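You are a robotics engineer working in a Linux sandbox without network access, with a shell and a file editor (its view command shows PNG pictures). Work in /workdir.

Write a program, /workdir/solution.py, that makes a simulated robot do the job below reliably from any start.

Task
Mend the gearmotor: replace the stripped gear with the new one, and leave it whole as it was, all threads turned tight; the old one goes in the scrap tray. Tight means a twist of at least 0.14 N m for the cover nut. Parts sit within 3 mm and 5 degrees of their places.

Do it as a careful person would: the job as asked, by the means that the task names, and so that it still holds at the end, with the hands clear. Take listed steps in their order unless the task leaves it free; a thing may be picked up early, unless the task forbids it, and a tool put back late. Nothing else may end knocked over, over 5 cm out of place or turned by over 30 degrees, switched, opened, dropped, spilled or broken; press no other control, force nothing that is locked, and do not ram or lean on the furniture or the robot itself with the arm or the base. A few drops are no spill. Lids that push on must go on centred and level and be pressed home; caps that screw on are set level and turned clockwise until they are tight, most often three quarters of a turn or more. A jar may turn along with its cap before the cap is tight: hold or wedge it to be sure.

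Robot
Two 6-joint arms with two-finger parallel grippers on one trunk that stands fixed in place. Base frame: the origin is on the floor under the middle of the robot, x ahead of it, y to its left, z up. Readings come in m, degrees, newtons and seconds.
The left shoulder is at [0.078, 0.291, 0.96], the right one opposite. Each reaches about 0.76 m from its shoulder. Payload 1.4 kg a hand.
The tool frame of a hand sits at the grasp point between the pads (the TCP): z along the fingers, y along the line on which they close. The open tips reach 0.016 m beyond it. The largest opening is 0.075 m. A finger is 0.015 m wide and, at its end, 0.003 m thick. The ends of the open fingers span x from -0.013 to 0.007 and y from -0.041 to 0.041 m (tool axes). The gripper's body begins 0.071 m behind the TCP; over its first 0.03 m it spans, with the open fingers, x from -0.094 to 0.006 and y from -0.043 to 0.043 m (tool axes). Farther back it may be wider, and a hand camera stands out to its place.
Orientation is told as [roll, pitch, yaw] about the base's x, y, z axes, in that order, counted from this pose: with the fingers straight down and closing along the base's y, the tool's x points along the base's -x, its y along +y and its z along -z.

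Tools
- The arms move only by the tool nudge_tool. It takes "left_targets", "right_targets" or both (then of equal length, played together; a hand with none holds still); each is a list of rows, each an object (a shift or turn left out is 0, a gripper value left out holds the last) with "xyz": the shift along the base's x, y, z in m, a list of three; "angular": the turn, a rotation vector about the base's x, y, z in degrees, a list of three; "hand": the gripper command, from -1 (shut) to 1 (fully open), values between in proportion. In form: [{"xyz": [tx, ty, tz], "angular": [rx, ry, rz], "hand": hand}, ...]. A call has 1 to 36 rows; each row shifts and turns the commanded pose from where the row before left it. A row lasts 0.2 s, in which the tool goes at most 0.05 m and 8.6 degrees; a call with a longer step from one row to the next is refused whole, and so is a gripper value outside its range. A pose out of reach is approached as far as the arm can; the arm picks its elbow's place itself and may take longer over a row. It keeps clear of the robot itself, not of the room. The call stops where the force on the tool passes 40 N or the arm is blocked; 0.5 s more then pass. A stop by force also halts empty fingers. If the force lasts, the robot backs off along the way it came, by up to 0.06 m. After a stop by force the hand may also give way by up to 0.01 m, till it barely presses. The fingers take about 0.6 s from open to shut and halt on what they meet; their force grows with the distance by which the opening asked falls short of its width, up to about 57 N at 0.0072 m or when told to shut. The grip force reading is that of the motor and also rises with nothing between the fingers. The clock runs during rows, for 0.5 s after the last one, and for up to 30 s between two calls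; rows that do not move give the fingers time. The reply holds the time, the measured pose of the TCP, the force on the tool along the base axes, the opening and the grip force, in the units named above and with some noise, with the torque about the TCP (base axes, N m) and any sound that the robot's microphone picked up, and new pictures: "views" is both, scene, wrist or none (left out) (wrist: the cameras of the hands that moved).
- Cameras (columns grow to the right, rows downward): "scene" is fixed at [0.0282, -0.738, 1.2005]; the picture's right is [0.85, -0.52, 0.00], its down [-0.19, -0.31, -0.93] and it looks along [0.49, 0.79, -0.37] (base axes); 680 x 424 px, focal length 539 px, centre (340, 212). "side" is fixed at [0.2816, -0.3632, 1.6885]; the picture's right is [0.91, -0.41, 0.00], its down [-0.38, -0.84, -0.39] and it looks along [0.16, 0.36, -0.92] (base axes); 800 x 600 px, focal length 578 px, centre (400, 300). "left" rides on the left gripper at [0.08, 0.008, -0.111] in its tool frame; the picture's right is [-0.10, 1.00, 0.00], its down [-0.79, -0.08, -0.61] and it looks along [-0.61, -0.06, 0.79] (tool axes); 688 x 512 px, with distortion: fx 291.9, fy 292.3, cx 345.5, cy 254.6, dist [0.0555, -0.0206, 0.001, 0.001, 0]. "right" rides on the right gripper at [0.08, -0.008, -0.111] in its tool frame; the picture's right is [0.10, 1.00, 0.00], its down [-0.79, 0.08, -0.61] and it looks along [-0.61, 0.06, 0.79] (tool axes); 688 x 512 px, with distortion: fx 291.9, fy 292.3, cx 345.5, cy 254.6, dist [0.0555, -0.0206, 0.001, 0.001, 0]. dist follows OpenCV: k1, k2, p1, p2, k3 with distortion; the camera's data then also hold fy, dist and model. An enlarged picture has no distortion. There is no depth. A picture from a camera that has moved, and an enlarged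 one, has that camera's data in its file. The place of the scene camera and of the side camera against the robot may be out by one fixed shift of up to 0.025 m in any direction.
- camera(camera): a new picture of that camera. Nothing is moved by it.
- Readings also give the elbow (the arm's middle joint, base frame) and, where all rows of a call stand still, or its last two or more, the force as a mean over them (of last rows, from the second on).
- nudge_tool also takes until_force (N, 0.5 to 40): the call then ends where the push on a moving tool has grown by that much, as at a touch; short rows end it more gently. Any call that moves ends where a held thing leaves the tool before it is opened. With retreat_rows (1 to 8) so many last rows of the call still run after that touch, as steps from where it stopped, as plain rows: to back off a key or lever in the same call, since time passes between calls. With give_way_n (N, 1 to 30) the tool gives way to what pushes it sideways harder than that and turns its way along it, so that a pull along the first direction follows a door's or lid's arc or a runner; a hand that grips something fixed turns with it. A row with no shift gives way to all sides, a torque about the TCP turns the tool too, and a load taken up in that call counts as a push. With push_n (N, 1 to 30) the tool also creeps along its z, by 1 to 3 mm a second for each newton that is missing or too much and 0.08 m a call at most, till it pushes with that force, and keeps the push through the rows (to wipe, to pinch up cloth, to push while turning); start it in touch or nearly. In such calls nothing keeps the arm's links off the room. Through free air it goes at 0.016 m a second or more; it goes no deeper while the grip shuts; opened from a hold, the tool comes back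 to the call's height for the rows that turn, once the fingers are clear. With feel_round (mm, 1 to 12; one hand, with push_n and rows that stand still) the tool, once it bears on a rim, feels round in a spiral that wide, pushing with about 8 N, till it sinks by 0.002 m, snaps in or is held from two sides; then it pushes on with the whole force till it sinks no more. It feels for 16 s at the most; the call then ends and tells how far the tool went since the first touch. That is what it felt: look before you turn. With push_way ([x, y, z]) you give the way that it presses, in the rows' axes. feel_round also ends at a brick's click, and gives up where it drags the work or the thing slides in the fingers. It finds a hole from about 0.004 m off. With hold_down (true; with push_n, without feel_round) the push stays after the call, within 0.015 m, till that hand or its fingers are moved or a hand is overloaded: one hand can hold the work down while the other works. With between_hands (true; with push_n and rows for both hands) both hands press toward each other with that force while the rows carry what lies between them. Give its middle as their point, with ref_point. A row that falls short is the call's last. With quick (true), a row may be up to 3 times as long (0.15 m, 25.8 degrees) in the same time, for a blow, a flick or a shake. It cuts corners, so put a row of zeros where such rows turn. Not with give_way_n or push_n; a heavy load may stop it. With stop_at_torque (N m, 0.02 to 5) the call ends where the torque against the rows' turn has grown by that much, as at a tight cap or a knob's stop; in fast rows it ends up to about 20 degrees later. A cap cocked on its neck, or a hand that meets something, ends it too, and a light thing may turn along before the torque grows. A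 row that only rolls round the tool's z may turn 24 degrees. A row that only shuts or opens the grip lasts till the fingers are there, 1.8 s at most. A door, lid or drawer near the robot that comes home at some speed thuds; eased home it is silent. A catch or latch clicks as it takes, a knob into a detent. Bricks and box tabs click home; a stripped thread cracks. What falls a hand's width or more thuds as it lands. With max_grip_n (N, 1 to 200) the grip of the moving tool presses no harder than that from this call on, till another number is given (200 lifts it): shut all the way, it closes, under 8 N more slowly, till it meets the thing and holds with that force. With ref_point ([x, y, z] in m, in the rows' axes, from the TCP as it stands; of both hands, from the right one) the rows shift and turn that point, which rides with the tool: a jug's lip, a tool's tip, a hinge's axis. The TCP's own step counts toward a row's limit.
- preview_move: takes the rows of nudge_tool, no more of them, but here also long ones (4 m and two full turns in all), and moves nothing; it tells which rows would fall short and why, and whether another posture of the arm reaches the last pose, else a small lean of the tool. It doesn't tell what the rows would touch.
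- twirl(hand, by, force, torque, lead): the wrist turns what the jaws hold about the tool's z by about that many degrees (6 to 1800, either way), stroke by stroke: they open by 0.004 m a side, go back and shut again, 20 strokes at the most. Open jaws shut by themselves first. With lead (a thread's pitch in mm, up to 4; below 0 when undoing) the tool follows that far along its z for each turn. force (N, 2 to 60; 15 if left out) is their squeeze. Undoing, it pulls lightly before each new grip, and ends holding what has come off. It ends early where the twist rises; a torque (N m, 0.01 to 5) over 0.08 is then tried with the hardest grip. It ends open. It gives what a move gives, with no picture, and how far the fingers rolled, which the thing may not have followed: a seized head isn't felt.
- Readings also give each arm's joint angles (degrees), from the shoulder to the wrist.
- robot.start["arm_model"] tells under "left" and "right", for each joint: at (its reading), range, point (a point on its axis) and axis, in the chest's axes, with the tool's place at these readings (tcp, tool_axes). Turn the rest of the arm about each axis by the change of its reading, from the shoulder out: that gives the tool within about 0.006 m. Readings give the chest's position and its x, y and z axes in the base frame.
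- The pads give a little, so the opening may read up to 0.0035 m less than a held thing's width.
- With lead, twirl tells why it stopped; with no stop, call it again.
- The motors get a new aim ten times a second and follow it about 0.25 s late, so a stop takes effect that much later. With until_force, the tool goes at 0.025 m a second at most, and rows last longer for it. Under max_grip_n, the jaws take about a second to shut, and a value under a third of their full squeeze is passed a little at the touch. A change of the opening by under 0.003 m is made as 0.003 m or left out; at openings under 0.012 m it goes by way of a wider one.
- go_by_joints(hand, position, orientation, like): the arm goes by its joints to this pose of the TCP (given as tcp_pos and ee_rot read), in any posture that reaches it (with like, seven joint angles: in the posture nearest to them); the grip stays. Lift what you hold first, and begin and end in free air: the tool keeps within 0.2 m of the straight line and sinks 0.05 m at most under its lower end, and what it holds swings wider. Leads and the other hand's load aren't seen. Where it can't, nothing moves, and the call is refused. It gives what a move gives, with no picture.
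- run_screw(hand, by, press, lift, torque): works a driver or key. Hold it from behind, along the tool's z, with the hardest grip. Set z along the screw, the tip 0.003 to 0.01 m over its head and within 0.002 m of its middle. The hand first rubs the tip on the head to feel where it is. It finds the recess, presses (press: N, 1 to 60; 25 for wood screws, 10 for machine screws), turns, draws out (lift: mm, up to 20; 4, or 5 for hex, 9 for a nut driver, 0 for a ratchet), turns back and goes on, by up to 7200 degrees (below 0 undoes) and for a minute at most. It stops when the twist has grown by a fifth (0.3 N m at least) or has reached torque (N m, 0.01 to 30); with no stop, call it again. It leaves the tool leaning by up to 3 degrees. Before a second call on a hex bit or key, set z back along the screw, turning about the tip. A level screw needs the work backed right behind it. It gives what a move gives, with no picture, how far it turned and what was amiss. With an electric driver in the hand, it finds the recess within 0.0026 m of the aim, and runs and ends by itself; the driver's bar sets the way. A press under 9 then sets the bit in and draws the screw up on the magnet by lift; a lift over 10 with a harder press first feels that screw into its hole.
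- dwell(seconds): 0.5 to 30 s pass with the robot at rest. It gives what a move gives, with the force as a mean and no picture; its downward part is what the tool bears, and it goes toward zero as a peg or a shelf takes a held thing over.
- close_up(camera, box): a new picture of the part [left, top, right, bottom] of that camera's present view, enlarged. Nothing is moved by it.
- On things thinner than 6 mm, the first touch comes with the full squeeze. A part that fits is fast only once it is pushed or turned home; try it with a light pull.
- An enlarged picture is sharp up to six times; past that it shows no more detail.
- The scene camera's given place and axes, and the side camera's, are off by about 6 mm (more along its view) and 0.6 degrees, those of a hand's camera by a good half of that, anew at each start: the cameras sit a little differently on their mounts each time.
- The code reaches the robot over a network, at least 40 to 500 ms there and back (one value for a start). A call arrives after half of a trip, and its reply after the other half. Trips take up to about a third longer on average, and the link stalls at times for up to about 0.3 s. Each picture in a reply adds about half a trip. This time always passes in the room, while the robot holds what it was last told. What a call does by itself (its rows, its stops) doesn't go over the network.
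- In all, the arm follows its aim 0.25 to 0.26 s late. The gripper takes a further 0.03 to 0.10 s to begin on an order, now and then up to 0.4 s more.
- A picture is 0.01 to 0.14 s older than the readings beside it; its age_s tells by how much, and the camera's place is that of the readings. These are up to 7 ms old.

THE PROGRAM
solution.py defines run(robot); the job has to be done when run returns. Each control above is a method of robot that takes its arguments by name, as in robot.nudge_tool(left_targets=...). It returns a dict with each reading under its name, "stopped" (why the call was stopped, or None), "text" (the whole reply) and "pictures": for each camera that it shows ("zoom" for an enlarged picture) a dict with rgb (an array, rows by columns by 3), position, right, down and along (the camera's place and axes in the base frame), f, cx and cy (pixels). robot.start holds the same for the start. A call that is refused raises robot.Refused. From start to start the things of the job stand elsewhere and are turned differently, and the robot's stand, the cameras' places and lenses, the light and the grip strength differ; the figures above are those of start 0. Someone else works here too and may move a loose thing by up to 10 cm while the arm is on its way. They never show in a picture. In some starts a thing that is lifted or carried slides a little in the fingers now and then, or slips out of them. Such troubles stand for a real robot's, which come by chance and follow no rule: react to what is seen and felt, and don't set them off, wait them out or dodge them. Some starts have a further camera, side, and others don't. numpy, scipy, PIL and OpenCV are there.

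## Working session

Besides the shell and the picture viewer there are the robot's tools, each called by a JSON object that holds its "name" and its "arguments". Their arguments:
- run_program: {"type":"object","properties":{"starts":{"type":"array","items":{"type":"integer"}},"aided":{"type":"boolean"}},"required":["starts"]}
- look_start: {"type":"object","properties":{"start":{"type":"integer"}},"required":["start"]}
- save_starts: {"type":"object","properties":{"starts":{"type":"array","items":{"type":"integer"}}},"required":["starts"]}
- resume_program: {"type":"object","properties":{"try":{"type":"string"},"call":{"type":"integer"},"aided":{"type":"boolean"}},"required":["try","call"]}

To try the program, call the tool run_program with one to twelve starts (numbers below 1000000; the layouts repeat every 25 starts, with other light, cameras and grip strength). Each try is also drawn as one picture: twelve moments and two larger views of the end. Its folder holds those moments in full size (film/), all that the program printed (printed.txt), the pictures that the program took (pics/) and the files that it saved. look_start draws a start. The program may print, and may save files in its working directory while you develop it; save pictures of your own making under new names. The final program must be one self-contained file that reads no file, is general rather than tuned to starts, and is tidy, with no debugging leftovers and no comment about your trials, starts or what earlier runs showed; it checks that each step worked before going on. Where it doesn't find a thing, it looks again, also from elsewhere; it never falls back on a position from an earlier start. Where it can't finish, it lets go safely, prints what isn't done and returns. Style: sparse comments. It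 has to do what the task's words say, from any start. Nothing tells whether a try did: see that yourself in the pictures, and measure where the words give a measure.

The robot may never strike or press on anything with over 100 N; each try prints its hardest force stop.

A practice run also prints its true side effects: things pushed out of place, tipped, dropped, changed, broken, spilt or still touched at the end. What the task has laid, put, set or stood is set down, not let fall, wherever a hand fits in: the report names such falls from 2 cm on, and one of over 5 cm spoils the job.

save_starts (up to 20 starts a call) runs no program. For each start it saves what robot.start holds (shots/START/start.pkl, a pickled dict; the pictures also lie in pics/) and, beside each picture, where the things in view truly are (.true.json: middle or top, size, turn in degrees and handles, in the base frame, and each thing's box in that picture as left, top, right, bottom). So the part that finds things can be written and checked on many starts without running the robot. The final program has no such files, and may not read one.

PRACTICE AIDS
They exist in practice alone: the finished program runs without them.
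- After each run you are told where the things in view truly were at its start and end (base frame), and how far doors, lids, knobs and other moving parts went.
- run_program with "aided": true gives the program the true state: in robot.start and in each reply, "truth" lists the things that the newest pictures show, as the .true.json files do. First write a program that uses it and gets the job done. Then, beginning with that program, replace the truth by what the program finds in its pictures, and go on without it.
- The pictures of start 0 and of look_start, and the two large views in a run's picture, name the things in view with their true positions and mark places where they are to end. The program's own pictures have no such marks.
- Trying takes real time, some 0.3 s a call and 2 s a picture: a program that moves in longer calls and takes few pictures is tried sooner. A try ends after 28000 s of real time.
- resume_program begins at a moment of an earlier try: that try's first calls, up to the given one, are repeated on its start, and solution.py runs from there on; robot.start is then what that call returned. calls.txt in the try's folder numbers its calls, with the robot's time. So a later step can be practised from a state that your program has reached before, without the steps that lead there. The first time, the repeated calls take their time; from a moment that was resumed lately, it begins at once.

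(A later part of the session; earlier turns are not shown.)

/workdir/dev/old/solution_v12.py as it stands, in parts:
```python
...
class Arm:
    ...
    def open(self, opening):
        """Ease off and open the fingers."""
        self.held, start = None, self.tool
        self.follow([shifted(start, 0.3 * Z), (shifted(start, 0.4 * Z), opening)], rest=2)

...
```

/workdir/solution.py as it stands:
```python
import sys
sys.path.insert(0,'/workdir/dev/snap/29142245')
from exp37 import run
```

{"name": "resume_program", "arguments": {"try": "055_start361", "call": 469, "aided": true}}

```text
start 361: the program ran to its end; ended at 1271 s after 181 calls; force stops 0; side effects: rw cover is still touched; picture: runs/060_start361/film.png
truly, at the start (base frame, m): new gear middle [0.483, -0.089, 0.747], turned -26.0 degrees; black gear middle [0.51, 0.211, 0.807], turned -90.0 degrees; blue gear middle [0.51, 0.185, 0.814], turned -90.0 degrees; gold gear middle [0.51, 0.158, 0.821], turned -90.0 degrees; output gear middle [0.51, 0.129, 0.839], turned -90.0 degrees; gear cover plate middle [0.51, 0.18, 0.841], turned -90.0 degrees; cover nut middle [0.51, 0.278, 0.845], turned -90.0 degrees; cover nut middle [0.51, 0.082, 0.845], turned -90.0 degrees; stripped gear middle [0.51, 0.237, 0.8], turned -90.0 degrees; scrap tray top [0.51, -0.2, 0.744], turned -90.0 degrees; scrap tray middle [0.51, -0.2, 0.757], turned -90.0 degrees; leaflet middle [0.685, 0.168, 0.873], turned -97.0 degrees
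truly, at the end (base frame, m): new gear middle [0.51, 0.237, 0.8], turned -86.0 degrees; black gear middle [0.51, 0.211, 0.807], turned -84.0 degrees; blue gear middle [0.51, 0.185, 0.814], turned -89.0 degrees; gold gear middle [0.51, 0.158, 0.821], turned -26.0 degrees; output gear middle [0.51, 0.129, 0.839], turned -91.0 degrees; gear cover plate middle [0.511, 0.179, 0.872], turned -90.0 degrees; cover nut middle [0.509, 0.359, 0.746], turned -164.0 degrees; cover nut middle [0.463, 0.011, 0.746], turned -16.0 degrees; stripped gear middle [0.509, -0.208, 0.751], turned -25.0 degrees; scrap tray top [0.51, -0.2, 0.744], turned -90.0 degrees; leaflet middle [0.685, 0.168, 0.873], turned -97.0 degrees; scrap tray middle [0.51, -0.2, 0.757], turned -90.0 degrees
ht cover met 0.87 d [0.06 0.02 0.09 0.06 0.06 0.13]
   sight cover met 0.86 d [ 0.12 -0.04  0.1  -0.07 -0.72 -0.17]
   sight cover met 0.85 d [ 0.16 -0.03  0.09 -0.07 -0.66 -0.02]
   sight cover met 0.86 d [ 0.15 -0.02  0.09 -0.03 -0.68 -0.01]
RES (2, 1, 1) ok | pushed 0.8 ; [ 4. -7. 23.] -89.0 ; pushed 0.4 ; pushed 0.1 ; pushed 0.2 ; pushed 0.3 ; pushed -0.1 ; pushed -0.3 ; pushed -0.1 ; pushed 0.6 ; pushed 0.8 ; pushed 0.7 ; pushed 0.5 ; pushed 0.3 ; pushed 0.7 ; pushed 0.3 ; pushed 1.0 ; pushed 0.6 ; pushed 0.7 ; pushed 0.7 ; pushed 0.5 ; pushed 0.3 ; pushed 0.4 ; pushed 0.9 ; pushed 0.9 ; pushed -8.5 ; 0: 11.7 ; 1.5: 4.4 ; 3.0 by 0: 3.4 ; -1.0 by 0: 2.4
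   fix left True  0.83 maha 1.7 dtool [-0.41 -0.12  0.38] [ 0.02  0.02 -0.12] [ -11.   29.   85.   65.   91. -103.]
   sight cover met 0.89 d [-0.06  0.06  0.    0.26  0.89 -0.19]
RES (0, 0, -1.5) ok | pushed 1.6 ; [ 4. -4. 23.] -91.0 ; pushed 0.2 ; pushed 0.3 ; pushed -10.5 ; 0: 11.3 ; 1.5: 3.2 ; 3.0 by 0: 1.9 ; -1.0 by 0: 0.7



............................................................................................................................................................................................................................................................................................................................................................................................................................................................................................................................................................................................................................................................................................................................................................................................................................................................................................................................................................................................................................................................................................................................................................................................................................................................................................................................................................................................................................................................................................................................................................
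```

```bash
cd /workdir; d=$(ls -d runs/*_start361 | tail -1); echo $d; grep -E "^RES|bare|Trace|Error" $d/printed.txt | sed 's/pushed /p/g' | cut -c1-330
```

```text
runs/060_start361
RES (1.5, 0, 0) ok | p-7.8 ; [ 0. -2. 15.] -90.0 ; 0: 14.6 ; 1.5: 15.0 ; 2: 14.9 ; 2.5: 3.3 ; 3.0 by 0: 2.3 ; -1.0 by 0: 1.2
RES (0, 1.5, 0) ok | p1.8 ; [ 5. -4. 23.] -90.0 ; p0.7 ; p0.5 ; p0.3 ; p0.6 ; p0.3 ; p0.6 ; p0.6 ; p2.2 ; p2.1 ; p-9.0 ; 0: 4.8 ; 3.0 by 0: 2.3 ; -1.0 by 0: 2.5
RES (0, 0, -1.2) ok | p1.6 ; [ 3. -4. 23.] -91.0 ; p0.1 ; p-0.0 ; p-9.8 ; 0: 10.7 ; 1.5: 5.6 ; 3.0 by 0: 1.8 ; -1.0 by 0: 1.4
RES (1.5, -1.5, -1) ok | p-7.4 ; [ 1. -3. 15.] -91.0 ; 0: 15.2 ; 1.5: 15.5 ; 2: 13.7 ; 2.5: 3.9 ; 3.0 by 0: 3.3 ; -1.0 by 0: 1.6
RES (-2.5, 1.5, -1) ok | p0.7 ; [ 5. -3. 23.] -91.0 ; p0.0 ; p0.2 ; p-8.8 ; 0: 13.3 ; 1.5: 5.8 ; 3.0 by 0: 0.4 ; -1.0 by 0: 0.2
RES (2, 1, 1) ok | p0.8 ; [ 4. -7. 23.] -89.0 ; p0.4 ; p0.1 ; p0.2 ; p0.3 ; p-0.1 ; p-0.3 ; p-0.1 ; p0.6 ; p0.8 ; p0.7 ; p0.5 ; p0.3 ; p0.7 ; p0.3 ; p1.0 ; p0.6 ; p0.7 ; p0.7 ; p0.5 ; p0.3 ; p0.4 ; p0.9 ; p0.9 ; p-8.5 ; 0: 11.7 ; 1.5: 4.4 ; 3.0 by 0: 3.4 ; -1.0 by 0: 2.4
RES (0, 0, -1.5) ok | p1.6 ; [ 4. -4. 23.] -91.0 ; p0.2 ; p0.3 ; p-10.5 ; 0: 11.3 ; 1.5: 3.2 ; 3.0 by 0: 1.9 ; -1.0 by 0: 0.7
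```

```bash
cd /workdir; ls; ls dev dev/old; cat dev/build.py; wc -l dev/{geo,kin,parts,arm,scene,hands,job}.py
```

```text
dev
pics
runs
shots
solution.py
start0
dev:
__pycache__
arm.py
ba0.py
build.py
cal1.py
cal2.py
cal4.py
cal5.py
cal6.py
cal_f.py
cal_f2.py
cal_f3.py
creep.py
dbg.py
ed.py
ed2.py
exp1.py
exp10.py
exp11.py
exp12.py
exp13.py
exp14.py
exp15.py
exp16.py
exp17.py
exp18.py
exp19.py
exp2.py
exp20.py
exp21.py
exp3.py
exp30.py
exp31.py
exp32.py
exp33.py
exp34.py
exp35.py
exp36.py
exp37.py
exp4.py
exp5.py
exp6.py
exp7.py
exp8.py
exp9.py
full.py
geo.py
hands.py
job.py
keep.py
kin.py
lg.sh
lint.py
mont.py
nips.py
old
parts.py
pr.sh
refine.py
scene.py
snap
t_age.py
t_anch.py
t_cal.py
t_cal2.py
t_f.py
t_find.py
t_find2.py
t_flip.py
t_fric.py
t_gold.py
t_held.py
t_hold2.py
t_kin.py
t_lean.py
t_look.py
t_met.py
t_ov.py
t_plan.py
t_plan2.py
t_rad.py
t_reach.py
t_reach2.py
t_res.py
t_res2.py
t_res3.py
t_res4.py
t_rule.py
t_s.py
t_s2.py
t_s3.py
t_sag.py
t_sag2.py
t_seat.py
t_sh.py
t_side.py
t_sight.py
t_sight2.py
t_spot.py
t_stand.py
t_step.py
t_step2.py
t_step3.py
t_step4.py
t_tr.py
t_tray.py
t_whole.py
t_wide.py
use.sh

dev/old:
arm.py
geo.py
hands_v12.py
job_v11.py
job_v12.py
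job_v8.py
parts.py
scene_v12.py
solution_033.py
solution_v10.py
solution_v11.py
solution_v12.py
solution_v9.py
v2
v3
v4
v5
v6
v7
v8
v9
"""Joins the dev modules into one file."""
import re,sys
out=[]
for name in 'geo kin parts arm scene hands job'.split():
    lines=open(f'/workdir/dev/{name}.py').read().split('\n')
    lines=[l for l in lines if not re.match(r'from (geo|kin|parts|arm|scene|hands) import \*',l) and not l.rstrip().endswith('# dev')]
    out.append('\n'.join(lines).strip('\n'))
s='\n\n\n'.join(out)+'\n'
s=re.sub(r'\n{4,}','\n\n\n',s)
s=re.sub(r'\n{3,}(?=    )','\n\n',s)
open(sys.argv[1] if len(sys.argv)>1 else '/workdir/solution.py','w').write(s)
print(s.count('\n'),'lines')
  374 dev/geo.py
   50 dev/kin.py
  129 dev/parts.py
  249 dev/arm.py
  256 dev/scene.py
  445 dev/hands.py
  390 dev/job.py
 1893 total
```

```bash
cd /workdir; python dev/build.py; python dev/lint.py solution.py | grep -v "unused local"; awk 'length>120{print FILENAME": "FNR}' solution.py; grep -n "# dev\|truth\|open(\|import " solution.py; python -c "import ast;ast.parse(open('solution.py').read())"; cp solution.py dev/old/solution_v13.py; for f in job scene hands; do cp dev/$f.py dev/old/${f}_v13.py; done; diff dev/old/solution_v12.py solution.py
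```

```text
1845 lines
undefined set()
unused globals {'run'}
unused methods set()
unread attrs set()
unknown attrs {'DOUBT', 'CELL'}
long lines []
dev []
2:import functools
3:import itertools
4:import operator
6:import cv2
7:import numpy as np
8:from scipy.ndimage import gaussian_filter1d
9:from scipy.spatial import ConvexHull
10:from scipy.spatial.transform import Rotation
583:    """An arm with its camera. It learns, from views of the motor, how far its readings are from the truth."""
608:    def truth(self, q, error=None):
632:        return self.truth(self.q)
643:        return self.truth(self.q if view is None else view.q) @ self.camera
648:            return inv(self.truth(q, e)) @ frame
710:    def open(self, opening):
734:            steps.append(self.truth(q0 + s * (q1 - q0)))
1420:        arm.open(part.width + 11)
1550:        arm.open(part.width + 11)
1644:                arm.open(NUT_OPENING)
1666:        arm.open(NUT_OPENING)
1787:            arm.open(max(arm.width, part.width + 11))
1827:            arm.open(max(arm.width, NUT_OPENING))
466c466
<         self.rise, self.decoys = 0.0, []
---
>         self.rise, self.decoys, self.former = 0.0, [], None
1017c1017,1019
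<         shows = view.inside(pixel, 4) & (cast(self.around(arm, view), np.zeros(3), unit(seen))[0] > norm(seen, axis=1))
---
>         shows, bodies = view.inside(pixel, 4), self.around(arm, view)
>         for aside in itertools.product((-10, 0, 10), repeat=2):  # well clear of the load's edges and holes
>             shows &= cast(bodies, np.zeros(3), view.rays(pixel + aside))[0] > norm(seen, axis=1)
1197c1199,1200
<         self.scene.fix(arm, views)
---
>         if arm.held is not self.scene.cover:  # it hides the motor
>             self.scene.fix(arm, views)
1391a1395,1396
>         if part.square and part.T is not None:
>             part.former = part.T
1421c1426
<         """Set the load on a free place."""
---
>         """Set the load on a free place or, failing that, where it lay before."""
1425,1427c1430
<             if T is None:
<                 raise Trouble(f'there is no free place for the {part.name}')
<             if scene.still_bare(arm, self.hover(arm, T), scene.footprint(part, T, 8)):
---
>             if T is None or scene.still_bare(arm, self.hover(arm, T), scene.footprint(part, T, 8)):
1429c1432,1434
<         self.set_down(arm, T)
---
>         if T is None and part.former is None:
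>             raise Trouble(f'there is no free place for the {part.name}')
>         self.set_down(arm, part.former if T is None else T)
1469c1474
< SNUG, TIGHT, FIRM = 0.1, 0.19, 0.34  # twists in N m, beyond that of the empty hand
---
> SNUG, TIGHT, HARD, FIRM = 0.1, 0.19, 0.24, 0.34  # twists in N m, beyond that of the empty hand
1494a1500,1514
>         def push(aside=0.0):
>             """Try for the pin. Where the part goes on, the pin is."""
>             steps = arm.glide(at(entry - 0.5, aside), 4.5)
>             steps += [at(entry - depth, aside) for depth in (3, 5, 7)]
>             arm.follow(arm.line(arm.tool, steps[0], 50) + steps[1:])
>             entered = height() < entry - 4.5
>             G[:3, 3] += entered * aside
>             return entered
> 
>         def seek(radius):
>             if part is scene.cover:  # the loose shaft would sway along with a sliding cover
>                 return any(push(rot(Z * way) @ X * (radius - 1)) for way in (0, 120, 240, 60, 180, 300))
>             arm.follow([at(entry - 4.5, aside) for aside in spiral(radius)] + [at(entry - 4.5), at(entry - 7)])
>             return height() < entry - 4.5
> 
1497,1501c1517,1522
<             for by in swings:
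<                 time = np.sign(by) * np.linspace(-1, 1, 60 * bool(by))
<                 steps = [at(level, 2.5 * t * scene.motor[:3, 0], by * np.sin(4 * np.pi * t)) for t in time]
<                 arm.follow(arm.line(arm.tool, at(level), 20) + steps + [at(level), at(level - 3)])
<                 if height() < level + (0.5 if level > 0 else 5):
---
>             aside = np.zeros(3)
>             for by, along in ((0, 0), *swings):
>                 time = np.linspace(-1, 1, 60 * bool(by))
>                 steps = [at(level, aside + along * t * scene.motor[:3, 0], by * np.sin(4 * np.pi * t)) for t in time]
>                 arm.follow(arm.line(arm.tool, at(level, aside), 20) + steps + [at(level, aside), at(level - 3, aside)])
>                 if height() < max(level + 0.5, 4):
1502a1524,1525
>                 if by and part is scene.cover:  # the soft arm slides outward as it presses
>                     aside -= 0.8 * scene.back * (scene.back @ (apply(arm.load, part.bore) - apply(G, part.bore)))
1505,1506c1528,1529
<         if part is scene.cover:  # from any closer it hides the motor's ends
<             self.travel(arm, at(entry + 65), exact=False)
---
>         if part is scene.cover:  # the last look at the motor has to be from beside it
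>             self.travel(arm, at(entry + 25, -60 * scene.back))
1514,1518c1537
<             steps = arm.glide(at(entry - 0.5), 4.5)
<             arm.follow(arm.line(arm.tool, steps[0], 50) + steps[1:] + [at(entry - 3), at(entry - 5), at(entry - 7)])
<             if radius and height() > entry - 4.5:
<                 arm.follow([at(entry - 4.5, aside) for aside in spiral(radius)] + [at(entry - 4.5), at(entry - 7)])
<             if height() < entry - 4.5:
---
>             if push() or radius and seek(radius):
1525,1527c1544,1548
<         if part is scene.cover:
<             waggle(STUD_TOP - POST_TOP - 4, (0, 1.5, -2.5, 3, -2))
<         waggle(-1, (0, 0.5, -1) if part is scene.cover else (0, 6, -10))
---
>         if part is scene.cover:  # it may come to rest on both studs, then on one
>             for level in (STUD_TOP - POST_TOP - 4, 3, -1):
>                 waggle(level, ((1.5, 3), (2, -5), (2.5, 6), (3.5, -5)))
>         else:
>             waggle(-1, ((6, 2.5), (10, -2.5)))
1651c1672
<         for heading in np.arange(begin - 20, low - 1, -5):
---
>         for heading in np.arange(begin - 20, low - 1, -5)[:18]:
1657c1678
<             slipped = sum(peak > SNUG for peak in peaks) > 8 or arm.width < width - 0.9
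---
>             slipped = sum(peak > HARD for peak in peaks) > 5 or arm.width < width - 0.9
1791c1812
<                 + [(self.fasten, nut) for nut in 3 * scene.nuts])
---
>                 + [(self.fasten, nut) for nut in 4 * scene.nuts])
```

{"name": "run_program", "arguments": {"starts": [386,389,391,392,394,398,375,376,377,378,379,380]}}

```text
start 386: the program ran to its end; ended at 1237 s after 761 calls; force stops 0; side effects: none; picture: runs/061_start386/film.png
truly, at the start (base frame, m): new gear middle [0.483, -0.089, 0.747], turned -26.0 degrees; black gear middle [0.51, 0.211, 0.807], turned -90.0 degrees; blue gear middle [0.51, 0.185, 0.814], turned -90.0 degrees; gold gear middle [0.51, 0.158, 0.821], turned -90.0 degrees; output gear middle [0.51, 0.129, 0.839], turned -90.0 degrees; gear cover plate middle [0.51, 0.18, 0.841], turned -90.0 degrees; cover nut middle [0.51, 0.278, 0.845], turned -90.0 degrees; cover nut middle [0.51, 0.082, 0.845], turned -90.0 degrees; stripped gear middle [0.51, 0.237, 0.8], turned -90.0 degrees; scrap tray top [0.51, -0.2, 0.744], turned -90.0 degrees; scrap tray middle [0.51, -0.2, 0.757], turned -90.0 degrees; leaflet middle [0.685, 0.168, 0.873], turned -97.0 degrees
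truly, at the end (base frame, m): new gear middle [0.51, 0.237, 0.8], turned 3.0 degrees; black gear middle [0.51, 0.211, 0.807], turned -86.0 degrees; blue gear middle [0.51, 0.185, 0.814], turned -89.0 degrees; gold gear middle [0.51, 0.158, 0.821], turned -85.0 degrees; output gear middle [0.51, 0.129, 0.839], turned -90.0 degrees; gear cover plate middle [0.51, 0.179, 0.841], turned -90.0 degrees; cover nut middle [0.51, 0.278, 0.845], turned -180.0 degrees; cover nut middle [0.51, 0.082, 0.845], turned -138.0 degrees; stripped gear middle [0.512, -0.206, 0.751], turned -26.0 degrees; scrap tray top [0.51, -0.2, 0.744], turned -90.0 degrees; scrap tray middle [0.51, -0.2, 0.757], turned -90.0 degrees

start 389: the program ran to its end; ended at 1362 s after 743 calls; force stops 0; side effects: none; picture: runs/061_start389/film.png
truly, at the start (base frame, m): new gear middle [0.402, 0.024, 0.747], turned 26.0 degrees; black gear middle [0.51, 0.211, 0.807], turned -90.0 degrees; blue gear middle [0.51, 0.185, 0.814], turned -90.0 degrees; gold gear middle [0.51, 0.158, 0.821], turned -90.0 degrees; output gear middle [0.51, 0.129, 0.839], turned -90.0 degrees; gear cover plate middle [0.51, 0.18, 0.841], turned -90.0 degrees; cover nut middle [0.51, 0.278, 0.845], turned -90.0 degrees; cover nut middle [0.51, 0.082, 0.845], turned -90.0 degrees; stripped gear middle [0.51, 0.237, 0.8], turned -90.0 degrees; scrap tray top [0.51, -0.2, 0.744], turned -90.0 degrees; scrap tray middle [0.51, -0.2, 0.757], turned -90.0 degrees; leaflet middle [0.712, 0.227, 0.873], turned -90.0 degrees
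truly, at the end (base frame, m): new gear middle [0.51, 0.237, 0.8], turned -35.0 degrees; black gear middle [0.51, 0.211, 0.807], turned -91.0 degrees; blue gear middle [0.51, 0.185, 0.814], turned -83.0 degrees; gold gear middle [0.51, 0.157, 0.821], turned -87.0 degrees; output gear middle [0.51, 0.129, 0.839], turned -90.0 degrees; gear cover plate middle [0.51, 0.179, 0.841], turned -90.0 degrees; cover nut middle [0.51, 0.278, 0.845], turned -179.0 degrees; cover nut middle [0.51, 0.082, 0.845], turned -175.0 degrees; stripped gear middle [0.507, -0.206, 0.751], turned -27.0 degrees; scrap tray top [0.51, -0.2, 0.744], turned -90.0 degrees; scrap tray middle [0.51, -0.2, 0.757], turned -90.0 degrees

start 391: the program ran to its end; ended at 1249 s after 761 calls; force stops 0; side effects: none; picture: runs/061_start391/film.png
truly, at the start (base frame, m): new gear middle [0.472, -0.338, 0.751], turned 100.0 degrees; black gear middle [0.51, -0.211, 0.807], turned -135.0 degrees; blue gear middle [0.491, -0.23, 0.814], turned -135.0 degrees; gold gear middle [0.472, -0.249, 0.821], turned -135.0 degrees; output gear middle [0.452, -0.269, 0.839], turned -135.0 degrees; gear cover plate middle [0.488, -0.233, 0.841], turned -135.0 degrees; cover nut middle [0.557, -0.164, 0.845], turned -135.0 degrees; cover nut middle [0.419, -0.302, 0.845], turned -135.0 degrees; stripped gear middle [0.528, -0.193, 0.8], turned -135.0 degrees; scrap tray top [0.219, -0.502, 0.744], turned -135.0 degrees; scrap tray middle [0.219, -0.502, 0.757], turned -135.0 degrees; leaflet middle [0.649, -0.478, 0.873], turned -149.0 degrees
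truly, at the end (base frame, m): new gear middle [0.528, -0.193, 0.8], turned 177.0 degrees; black gear middle [0.51, -0.211, 0.807], turned -137.0 degrees; blue gear middle [0.491, -0.23, 0.814], turned -136.0 degrees; gold gear middle [0.472, -0.249, 0.821], turned -140.0 degrees; output gear middle [0.452, -0.269, 0.839], turned -135.0 degrees; gear cover plate middle [0.487, -0.233, 0.841], turned -135.0 degrees; cover nut middle [0.557, -0.164, 0.845], turned 142.0 degrees; cover nut middle [0.419, -0.302, 0.845], turned -128.0 degrees; stripped gear middle [0.216, -0.499, 0.751], turned 72.0 degrees; scrap tray top [0.219, -0.502, 0.744], turned -135.0 degrees; scrap tray middle [0.219, -0.502, 0.757], turned -135.0 degrees; leaflet middle [0.649, -0.478, 0.873], turned -149.0 degrees

start 392: the program ran to its end; ended at 1199 s after 712 calls; force stops 0; side effects: none; picture: runs/061_start392/film.png
truly, at the start (base frame, m): new gear middle [0.452, -0.302, 0.747], turned 170.0 degrees; black gear middle [0.475, -0.176, 0.807], turned -135.0 degrees; blue gear middle [0.456, -0.194, 0.814], turned -135.0 degrees; gold gear middle [0.437, -0.214, 0.821], turned -135.0 degrees; output gear middle [0.416, -0.234, 0.839], turned -135.0 degrees; gear cover plate middle [0.453, -0.198, 0.841], turned -135.0 degrees; cover nut middle [0.522, -0.128, 0.845], turned -135.0 degrees; cover nut middle [0.383, -0.267, 0.845], turned -135.0 degrees; stripped gear middle [0.493, -0.158, 0.8], turned -135.0 degrees; scrap tray top [0.184, -0.467, 0.744], turned -135.0 degrees; scrap tray middle [0.184, -0.467, 0.757], turned -135.0 degrees; leaflet middle [0.544, -0.46, 0.873], turned -129.0 degrees
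truly, at the end (base frame, m): new gear middle [0.493, -0.157, 0.8], turned -116.0 degrees; black gear middle [0.475, -0.176, 0.807], turned -133.0 degrees; blue gear middle [0.456, -0.194, 0.814], turned 158.0 degrees; gold gear middle [0.437, -0.214, 0.821], turned -136.0 degrees; output gear middle [0.416, -0.234, 0.839], turned -135.0 degrees; gear cover plate middle [0.453, -0.197, 0.841], turned -135.0 degrees; cover nut middle [0.522, -0.128, 0.845], turned -65.0 degrees; cover nut middle [0.383, -0.267, 0.845], turned -87.0 degrees; stripped gear middle [0.203, -0.447, 0.751], turned -150.0 degrees; scrap tray top [0.184, -0.467, 0.744], turned -135.0 degrees; scrap tray middle [0.184, -0.467, 0.757], turned -135.0 degrees; leaflet middle [0.544, -0.46, 0.873], turned -129.0 degrees

start 394: the program ran to its end; ended at 1305 s after 752 calls; force stops 0; side effects: none; picture: runs/061_start394/film.png
truly, at the start (base frame, m): new gear middle [0.436, 0.145, 0.747], turned -44.0 degrees; black gear middle [0.51, 0.161, 0.807], turned -90.0 degrees; blue gear middle [0.51, 0.135, 0.814], turned -90.0 degrees; gold gear middle [0.51, 0.108, 0.821], turned -90.0 degrees; output gear middle [0.51, 0.079, 0.839], turned -90.0 degrees; gear cover plate middle [0.51, 0.13, 0.841], turned -90.0 degrees; cover nut middle [0.51, 0.228, 0.845], turned -90.0 degrees; cover nut middle [0.51, 0.032, 0.845], turned -90.0 degrees; stripped gear middle [0.51, 0.187, 0.8], turned -90.0 degrees; scrap tray top [0.551, -0.093, 0.744], turned -51.0 degrees; scrap tray middle [0.551, -0.093, 0.757], turned -51.0 degrees
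truly, at the end (base frame, m): new gear middle [0.51, 0.187, 0.8], turned -14.0 degrees; black gear middle [0.51, 0.161, 0.807], turned -86.0 degrees; blue gear middle [0.51, 0.135, 0.814], turned -90.0 degrees; gold gear middle [0.51, 0.107, 0.821], turned -84.0 degrees; output gear middle [0.51, 0.079, 0.839], turned -90.0 degrees; gear cover plate middle [0.51, 0.13, 0.841], turned -90.0 degrees; cover nut middle [0.51, 0.228, 0.845], turned 177.0 degrees; cover nut middle [0.51, 0.032, 0.845], turned -146.0 degrees; stripped gear middle [0.56, -0.089, 0.751], turned -137.0 degrees; scrap tray top [0.551, -0.093, 0.744], turned -51.0 degrees

start 398: the program ran to its end; ended at 1313 s after 766 calls; force stops 0; side effects: none; picture: runs/061_start398/film.png
truly, at the start (base frame, m): new gear middle [0.45, -0.101, 0.752], turned 2.0 degrees; black gear middle [0.51, 0.061, 0.807], turned -90.0 degrees; blue gear middle [0.51, 0.035, 0.814], turned -90.0 degrees; gold gear middle [0.51, 0.008, 0.821], turned -90.0 degrees; output gear middle [0.51, -0.021, 0.839], turned -90.0 degrees; gear cover plate middle [0.51, 0.03, 0.841], turned -90.0 degrees; cover nut middle [0.51, 0.128, 0.845], turned -90.0 degrees; cover nut middle [0.51, -0.068, 0.845], turned -90.0 degrees; stripped gear middle [0.51, 0.087, 0.8], turned -90.0 degrees; scrap tray top [0.51, -0.35, 0.744], turned -90.0 degrees; scrap tray middle [0.51, -0.35, 0.757], turned -90.0 degrees
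truly, at the end (base frame, m): new gear middle [0.51, 0.087, 0.8], turned 16.0 degrees; black gear middle [0.51, 0.061, 0.807], turned -83.0 degrees; blue gear middle [0.51, 0.035, 0.814], turned -47.0 degrees; gold gear middle [0.51, 0.007, 0.821], turned 145.0 degrees; output gear middle [0.51, -0.021, 0.839], turned -77.0 degrees; gear cover plate middle [0.51, 0.031, 0.841], turned -90.0 degrees; cover nut middle [0.51, 0.128, 0.845], turned -79.0 degrees; cover nut middle [0.51, -0.068, 0.845], turned 106.0 degrees; stripped gear middle [0.511, -0.354, 0.751], turned -106.0 degrees; scrap tray top [0.51, -0.35, 0.744], turned -90.0 degrees; scrap tray middle [0.51, -0.35, 0.757], turned -90.0 degrees

start 375: the program ran to its end; ended at 1314 s after 764 calls; force stops 0; side effects: none; picture: runs/061_start375/film.png
truly, at the start (base frame, m): new gear middle [0.375, -0.094, 0.747], turned 123.0 degrees; black gear middle [0.51, 0.111, 0.807], turned -90.0 degrees; blue gear middle [0.51, 0.085, 0.814], turned -90.0 degrees; gold gear middle [0.51, 0.058, 0.821], turned -90.0 degrees; output gear middle [0.51, 0.029, 0.839], turned -90.0 degrees; gear cover plate middle [0.51, 0.08, 0.841], turned -90.0 degrees; cover nut middle [0.51, 0.178, 0.845], turned -90.0 degrees; cover nut middle [0.51, -0.018, 0.845], turned -90.0 degrees; stripped gear middle [0.51, 0.137, 0.8], turned -90.0 degrees; scrap tray top [0.51, -0.3, 0.744], turned -90.0 degrees; scrap tray middle [0.51, -0.3, 0.757], turned -90.0 degrees
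truly, at the end (base frame, m): new gear middle [0.51, 0.137, 0.8], turned 58.0 degrees; black gear middle [0.51, 0.111, 0.807], turned -26.0 degrees; blue gear middle [0.51, 0.085, 0.814], turned -88.0 degrees; gold gear middle [0.51, 0.058, 0.821], turned 64.0 degrees; output gear middle [0.51, 0.029, 0.839], turned -90.0 degrees; gear cover plate middle [0.51, 0.079, 0.841], turned -90.0 degrees; cover nut middle [0.51, 0.178, 0.845], turned 172.0 degrees; cover nut middle [0.51, -0.018, 0.845], turned -166.0 degrees; stripped gear middle [0.51, -0.307, 0.751], turned -27.0 degrees; scrap tray top [0.51, -0.3, 0.744], turned -90.0 degrees; scrap tray middle [0.51, -0.3, 0.757], turned -90.0 degrees

start 376: the program ran to its end; ended at 1254 s after 738 calls; force stops 0; side effects: none; picture: runs/061_start376/film.png
truly, at the start (base frame, m): new gear middle [0.468, -0.029, 0.747], turned -23.0 degrees; black gear middle [0.46, 0.211, 0.807], turned -90.0 degrees; blue gear middle [0.46, 0.185, 0.814], turned -90.0 degrees; gold gear middle [0.46, 0.158, 0.821], turned -90.0 degrees; output gear middle [0.46, 0.129, 0.839], turned -90.0 degrees; gear cover plate middle [0.46, 0.18, 0.841], turned -90.0 degrees; cover nut middle [0.46, 0.278, 0.845], turned -90.0 degrees; cover nut middle [0.46, 0.082, 0.845], turned -90.0 degrees; stripped gear middle [0.46, 0.237, 0.8], turned -90.0 degrees; scrap tray top [0.46, -0.2, 0.744], turned -90.0 degrees; scrap tray middle [0.46, -0.2, 0.757], turned -90.0 degrees
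truly, at the end (base frame, m): new gear middle [0.46, 0.237, 0.8], turned -83.0 degrees; black gear middle [0.46, 0.211, 0.807], turned -87.0 degrees; blue gear middle [0.46, 0.185, 0.814], turned -156.0 degrees; gold gear middle [0.46, 0.158, 0.821], turned -86.0 degrees; output gear middle [0.46, 0.129, 0.839], turned -75.0 degrees; gear cover plate middle [0.46, 0.181, 0.841], turned -90.0 degrees; cover nut middle [0.46, 0.278, 0.845], turned -94.0 degrees; cover nut middle [0.46, 0.082, 0.845], turned -89.0 degrees; stripped gear middle [0.456, -0.198, 0.751], turned -23.0 degrees; scrap tray top [0.46, -0.2, 0.744], turned -90.0 degrees; scrap tray middle [0.46, -0.2, 0.757], turned -90.0 degrees

start 377: the program ran to its end; ended at 1509 s after 774 calls; force stops 0; side effects: none; picture: runs/061_start377/film.png
truly, at the start (base frame, m): new gear middle [0.344, -0.148, 0.75], turned -134.0 degrees; black gear middle [0.41, 0.161, 0.807], turned -90.0 degrees; blue gear middle [0.41, 0.135, 0.814], turned -90.0 degrees; gold gear middle [0.41, 0.108, 0.821], turned -90.0 degrees; output gear middle [0.41, 0.079, 0.839], turned -90.0 degrees; gear cover plate middle [0.41, 0.13, 0.841], turned -90.0 degrees; cover nut middle [0.41, 0.228, 0.845], turned -90.0 degrees; cover nut middle [0.41, 0.032, 0.845], turned -90.0 degrees; stripped gear middle [0.41, 0.187, 0.8], turned -90.0 degrees; scrap tray top [0.41, -0.25, 0.744], turned -90.0 degrees; scrap tray middle [0.41, -0.25, 0.757], turned -90.0 degrees; leaflet middle [0.7, 0.147, 0.873], turned -107.0 degrees
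truly, at the end (base frame, m): new gear middle [0.41, 0.187, 0.8], turned 141.0 degrees; black gear middle [0.41, 0.161, 0.807], turned -87.0 degrees; blue gear middle [0.41, 0.135, 0.814], turned -155.0 degrees; gold gear middle [0.41, 0.107, 0.821], turned -88.0 degrees; output gear middle [0.41, 0.079, 0.839], turned -91.0 degrees; gear cover plate middle [0.41, 0.131, 0.841], turned -90.0 degrees; cover nut middle [0.41, 0.228, 0.845], turned -85.0 degrees; cover nut middle [0.41, 0.032, 0.845], turned -90.0 degrees; stripped gear middle [0.409, -0.246, 0.751], turned -26.0 degrees; scrap tray top [0.41, -0.25, 0.744], turned -90.0 degrees; scrap tray middle [0.41, -0.25, 0.757], turned -90.0 degrees
Trouble: stopped in row 12 (left hand): the held thing left the tool; the commanded pose is now the measured one.

start 378: the program ran to its end; ended at 1455 s after 824 calls; force stops 0; side effects: none; picture: runs/061_start378/film.png
truly, at the start (base frame, m): new gear middle [0.382, 0.076, 0.747], turned 103.0 degrees; black gear middle [0.51, 0.161, 0.807], turned -90.0 degrees; blue gear middle [0.51, 0.135, 0.814], turned -90.0 degrees; gold gear middle [0.51, 0.108, 0.821], turned -90.0 degrees; output gear middle [0.51, 0.079, 0.839], turned -90.0 degrees; gear cover plate middle [0.51, 0.13, 0.841], turned -90.0 degrees; cover nut middle [0.51, 0.228, 0.845], turned -90.0 degrees; cover nut middle [0.51, 0.032, 0.845], turned -90.0 degrees; stripped gear middle [0.51, 0.187, 0.8], turned -90.0 degrees; scrap tray top [0.51, -0.25, 0.744], turned -90.0 degrees; scrap tray middle [0.51, -0.25, 0.757], turned -90.0 degrees
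truly, at the end (base frame, m): new gear middle [0.51, 0.187, 0.8], turned 43.0 degrees; black gear middle [0.51, 0.161, 0.807], turned -22.0 degrees; blue gear middle [0.51, 0.135, 0.814], turned -88.0 degrees; gold gear middle [0.51, 0.108, 0.821], turned -83.0 degrees; output gear middle [0.51, 0.079, 0.839], turned -91.0 degrees; gear cover plate middle [0.51, 0.13, 0.841], turned -90.0 degrees; cover nut middle [0.51, 0.032, 0.845], turned 103.0 degrees; cover nut middle [0.51, 0.228, 0.845], turned 16.0 degrees; stripped gear middle [0.509, -0.248, 0.751], turned -44.0 degrees; scrap tray top [0.51, -0.25, 0.744], turned -90.0 degrees; scrap tray middle [0.51, -0.25, 0.757], turned -90.0 degrees
Trouble: the first nut is not where it was.
Trouble: the second nut is not where it was.

start 379: the program ran to its end; ended at 1631 s after 734 calls; force stops 0; side effects: none; picture: runs/061_start379/film.png
truly, at the start (base frame, m): new gear middle [0.375, 0.01, 0.747], turned 57.0 degrees; black gear middle [0.46, 0.111, 0.807], turned -90.0 degrees; blue gear middle [0.46, 0.085, 0.814], turned -90.0 degrees; gold gear middle [0.46, 0.058, 0.821], turned -90.0 degrees; output gear middle [0.46, 0.029, 0.839], turned -90.0 degrees; gear cover plate middle [0.46, 0.08, 0.841], turned -90.0 degrees; cover nut middle [0.46, 0.178, 0.845], turned -90.0 degrees; cover nut middle [0.46, -0.018, 0.845], turned -90.0 degrees; stripped gear middle [0.46, 0.137, 0.8], turned -90.0 degrees; scrap tray top [0.46, -0.3, 0.744], turned -90.0 degrees; scrap tray middle [0.46, -0.3, 0.757], turned -90.0 degrees
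truly, at the end (base frame, m): new gear middle [0.46, 0.137, 0.8], turned 51.0 degrees; black gear middle [0.46, 0.111, 0.807], turned -87.0 degrees; blue gear middle [0.46, 0.085, 0.814], turned -84.0 degrees; gold gear middle [0.46, 0.057, 0.821], turned -38.0 degrees; output gear middle [0.46, 0.029, 0.839], turned -91.0 degrees; gear cover plate middle [0.46, 0.08, 0.841], turned -90.0 degrees; cover nut middle [0.46, 0.178, 0.845], turned -74.0 degrees; cover nut middle [0.46, -0.018, 0.845], turned -143.0 degrees; stripped gear middle [0.465, -0.303, 0.751], turned -110.0 degrees; scrap tray top [0.46, -0.3, 0.744], turned -90.0 degrees; scrap tray middle [0.46, -0.3, 0.757], turned -90.0 degrees

start 380: the program ran to its end; ended at 1253 s after 714 calls; force stops 0; side effects: none; picture: runs/061_start380/film.png
truly, at the start (base frame, m): new gear middle [0.554, -0.043, 0.747], turned -126.0 degrees; black gear middle [0.46, 0.061, 0.807], turned -90.0 degrees; blue gear middle [0.46, 0.035, 0.814], turned -90.0 degrees; gold gear middle [0.46, 0.008, 0.821], turned -90.0 degrees; output gear middle [0.46, -0.021, 0.839], turned -90.0 degrees; gear cover plate middle [0.46, 0.03, 0.841], turned -90.0 degrees; cover nut middle [0.46, 0.128, 0.845], turned -90.0 degrees; cover nut middle [0.46, -0.068, 0.845], turned -90.0 degrees; stripped gear middle [0.46, 0.087, 0.8], turned -90.0 degrees; scrap tray top [0.438, -0.286, 0.744], turned -153.0 degrees; scrap tray middle [0.438, -0.286, 0.757], turned -153.0 degrees
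truly, at the end (base frame, m): new gear middle [0.46, 0.087, 0.8], turned -156.0 degrees; black gear middle [0.46, 0.061, 0.807], turned -88.0 degrees; blue gear middle [0.46, 0.035, 0.814], turned -92.0 degrees; gold gear middle [0.46, 0.008, 0.821], turned -89.0 degrees; output gear middle [0.46, -0.021, 0.839], turned -105.0 degrees; gear cover plate middle [0.459, 0.03, 0.841], turned -90.0 degrees; cover nut middle [0.46, 0.128, 0.845], turned -86.0 degrees; cover nut middle [0.46, -0.068, 0.845], turned 106.0 degrees; stripped gear middle [0.447, -0.284, 0.751], turned -61.0 degrees; scrap tray top [0.438, -0.286, 0.744], turned -153.0 degrees; scrap tray middle [0.438, -0.286, 0.757], turned -153.0 degrees
```

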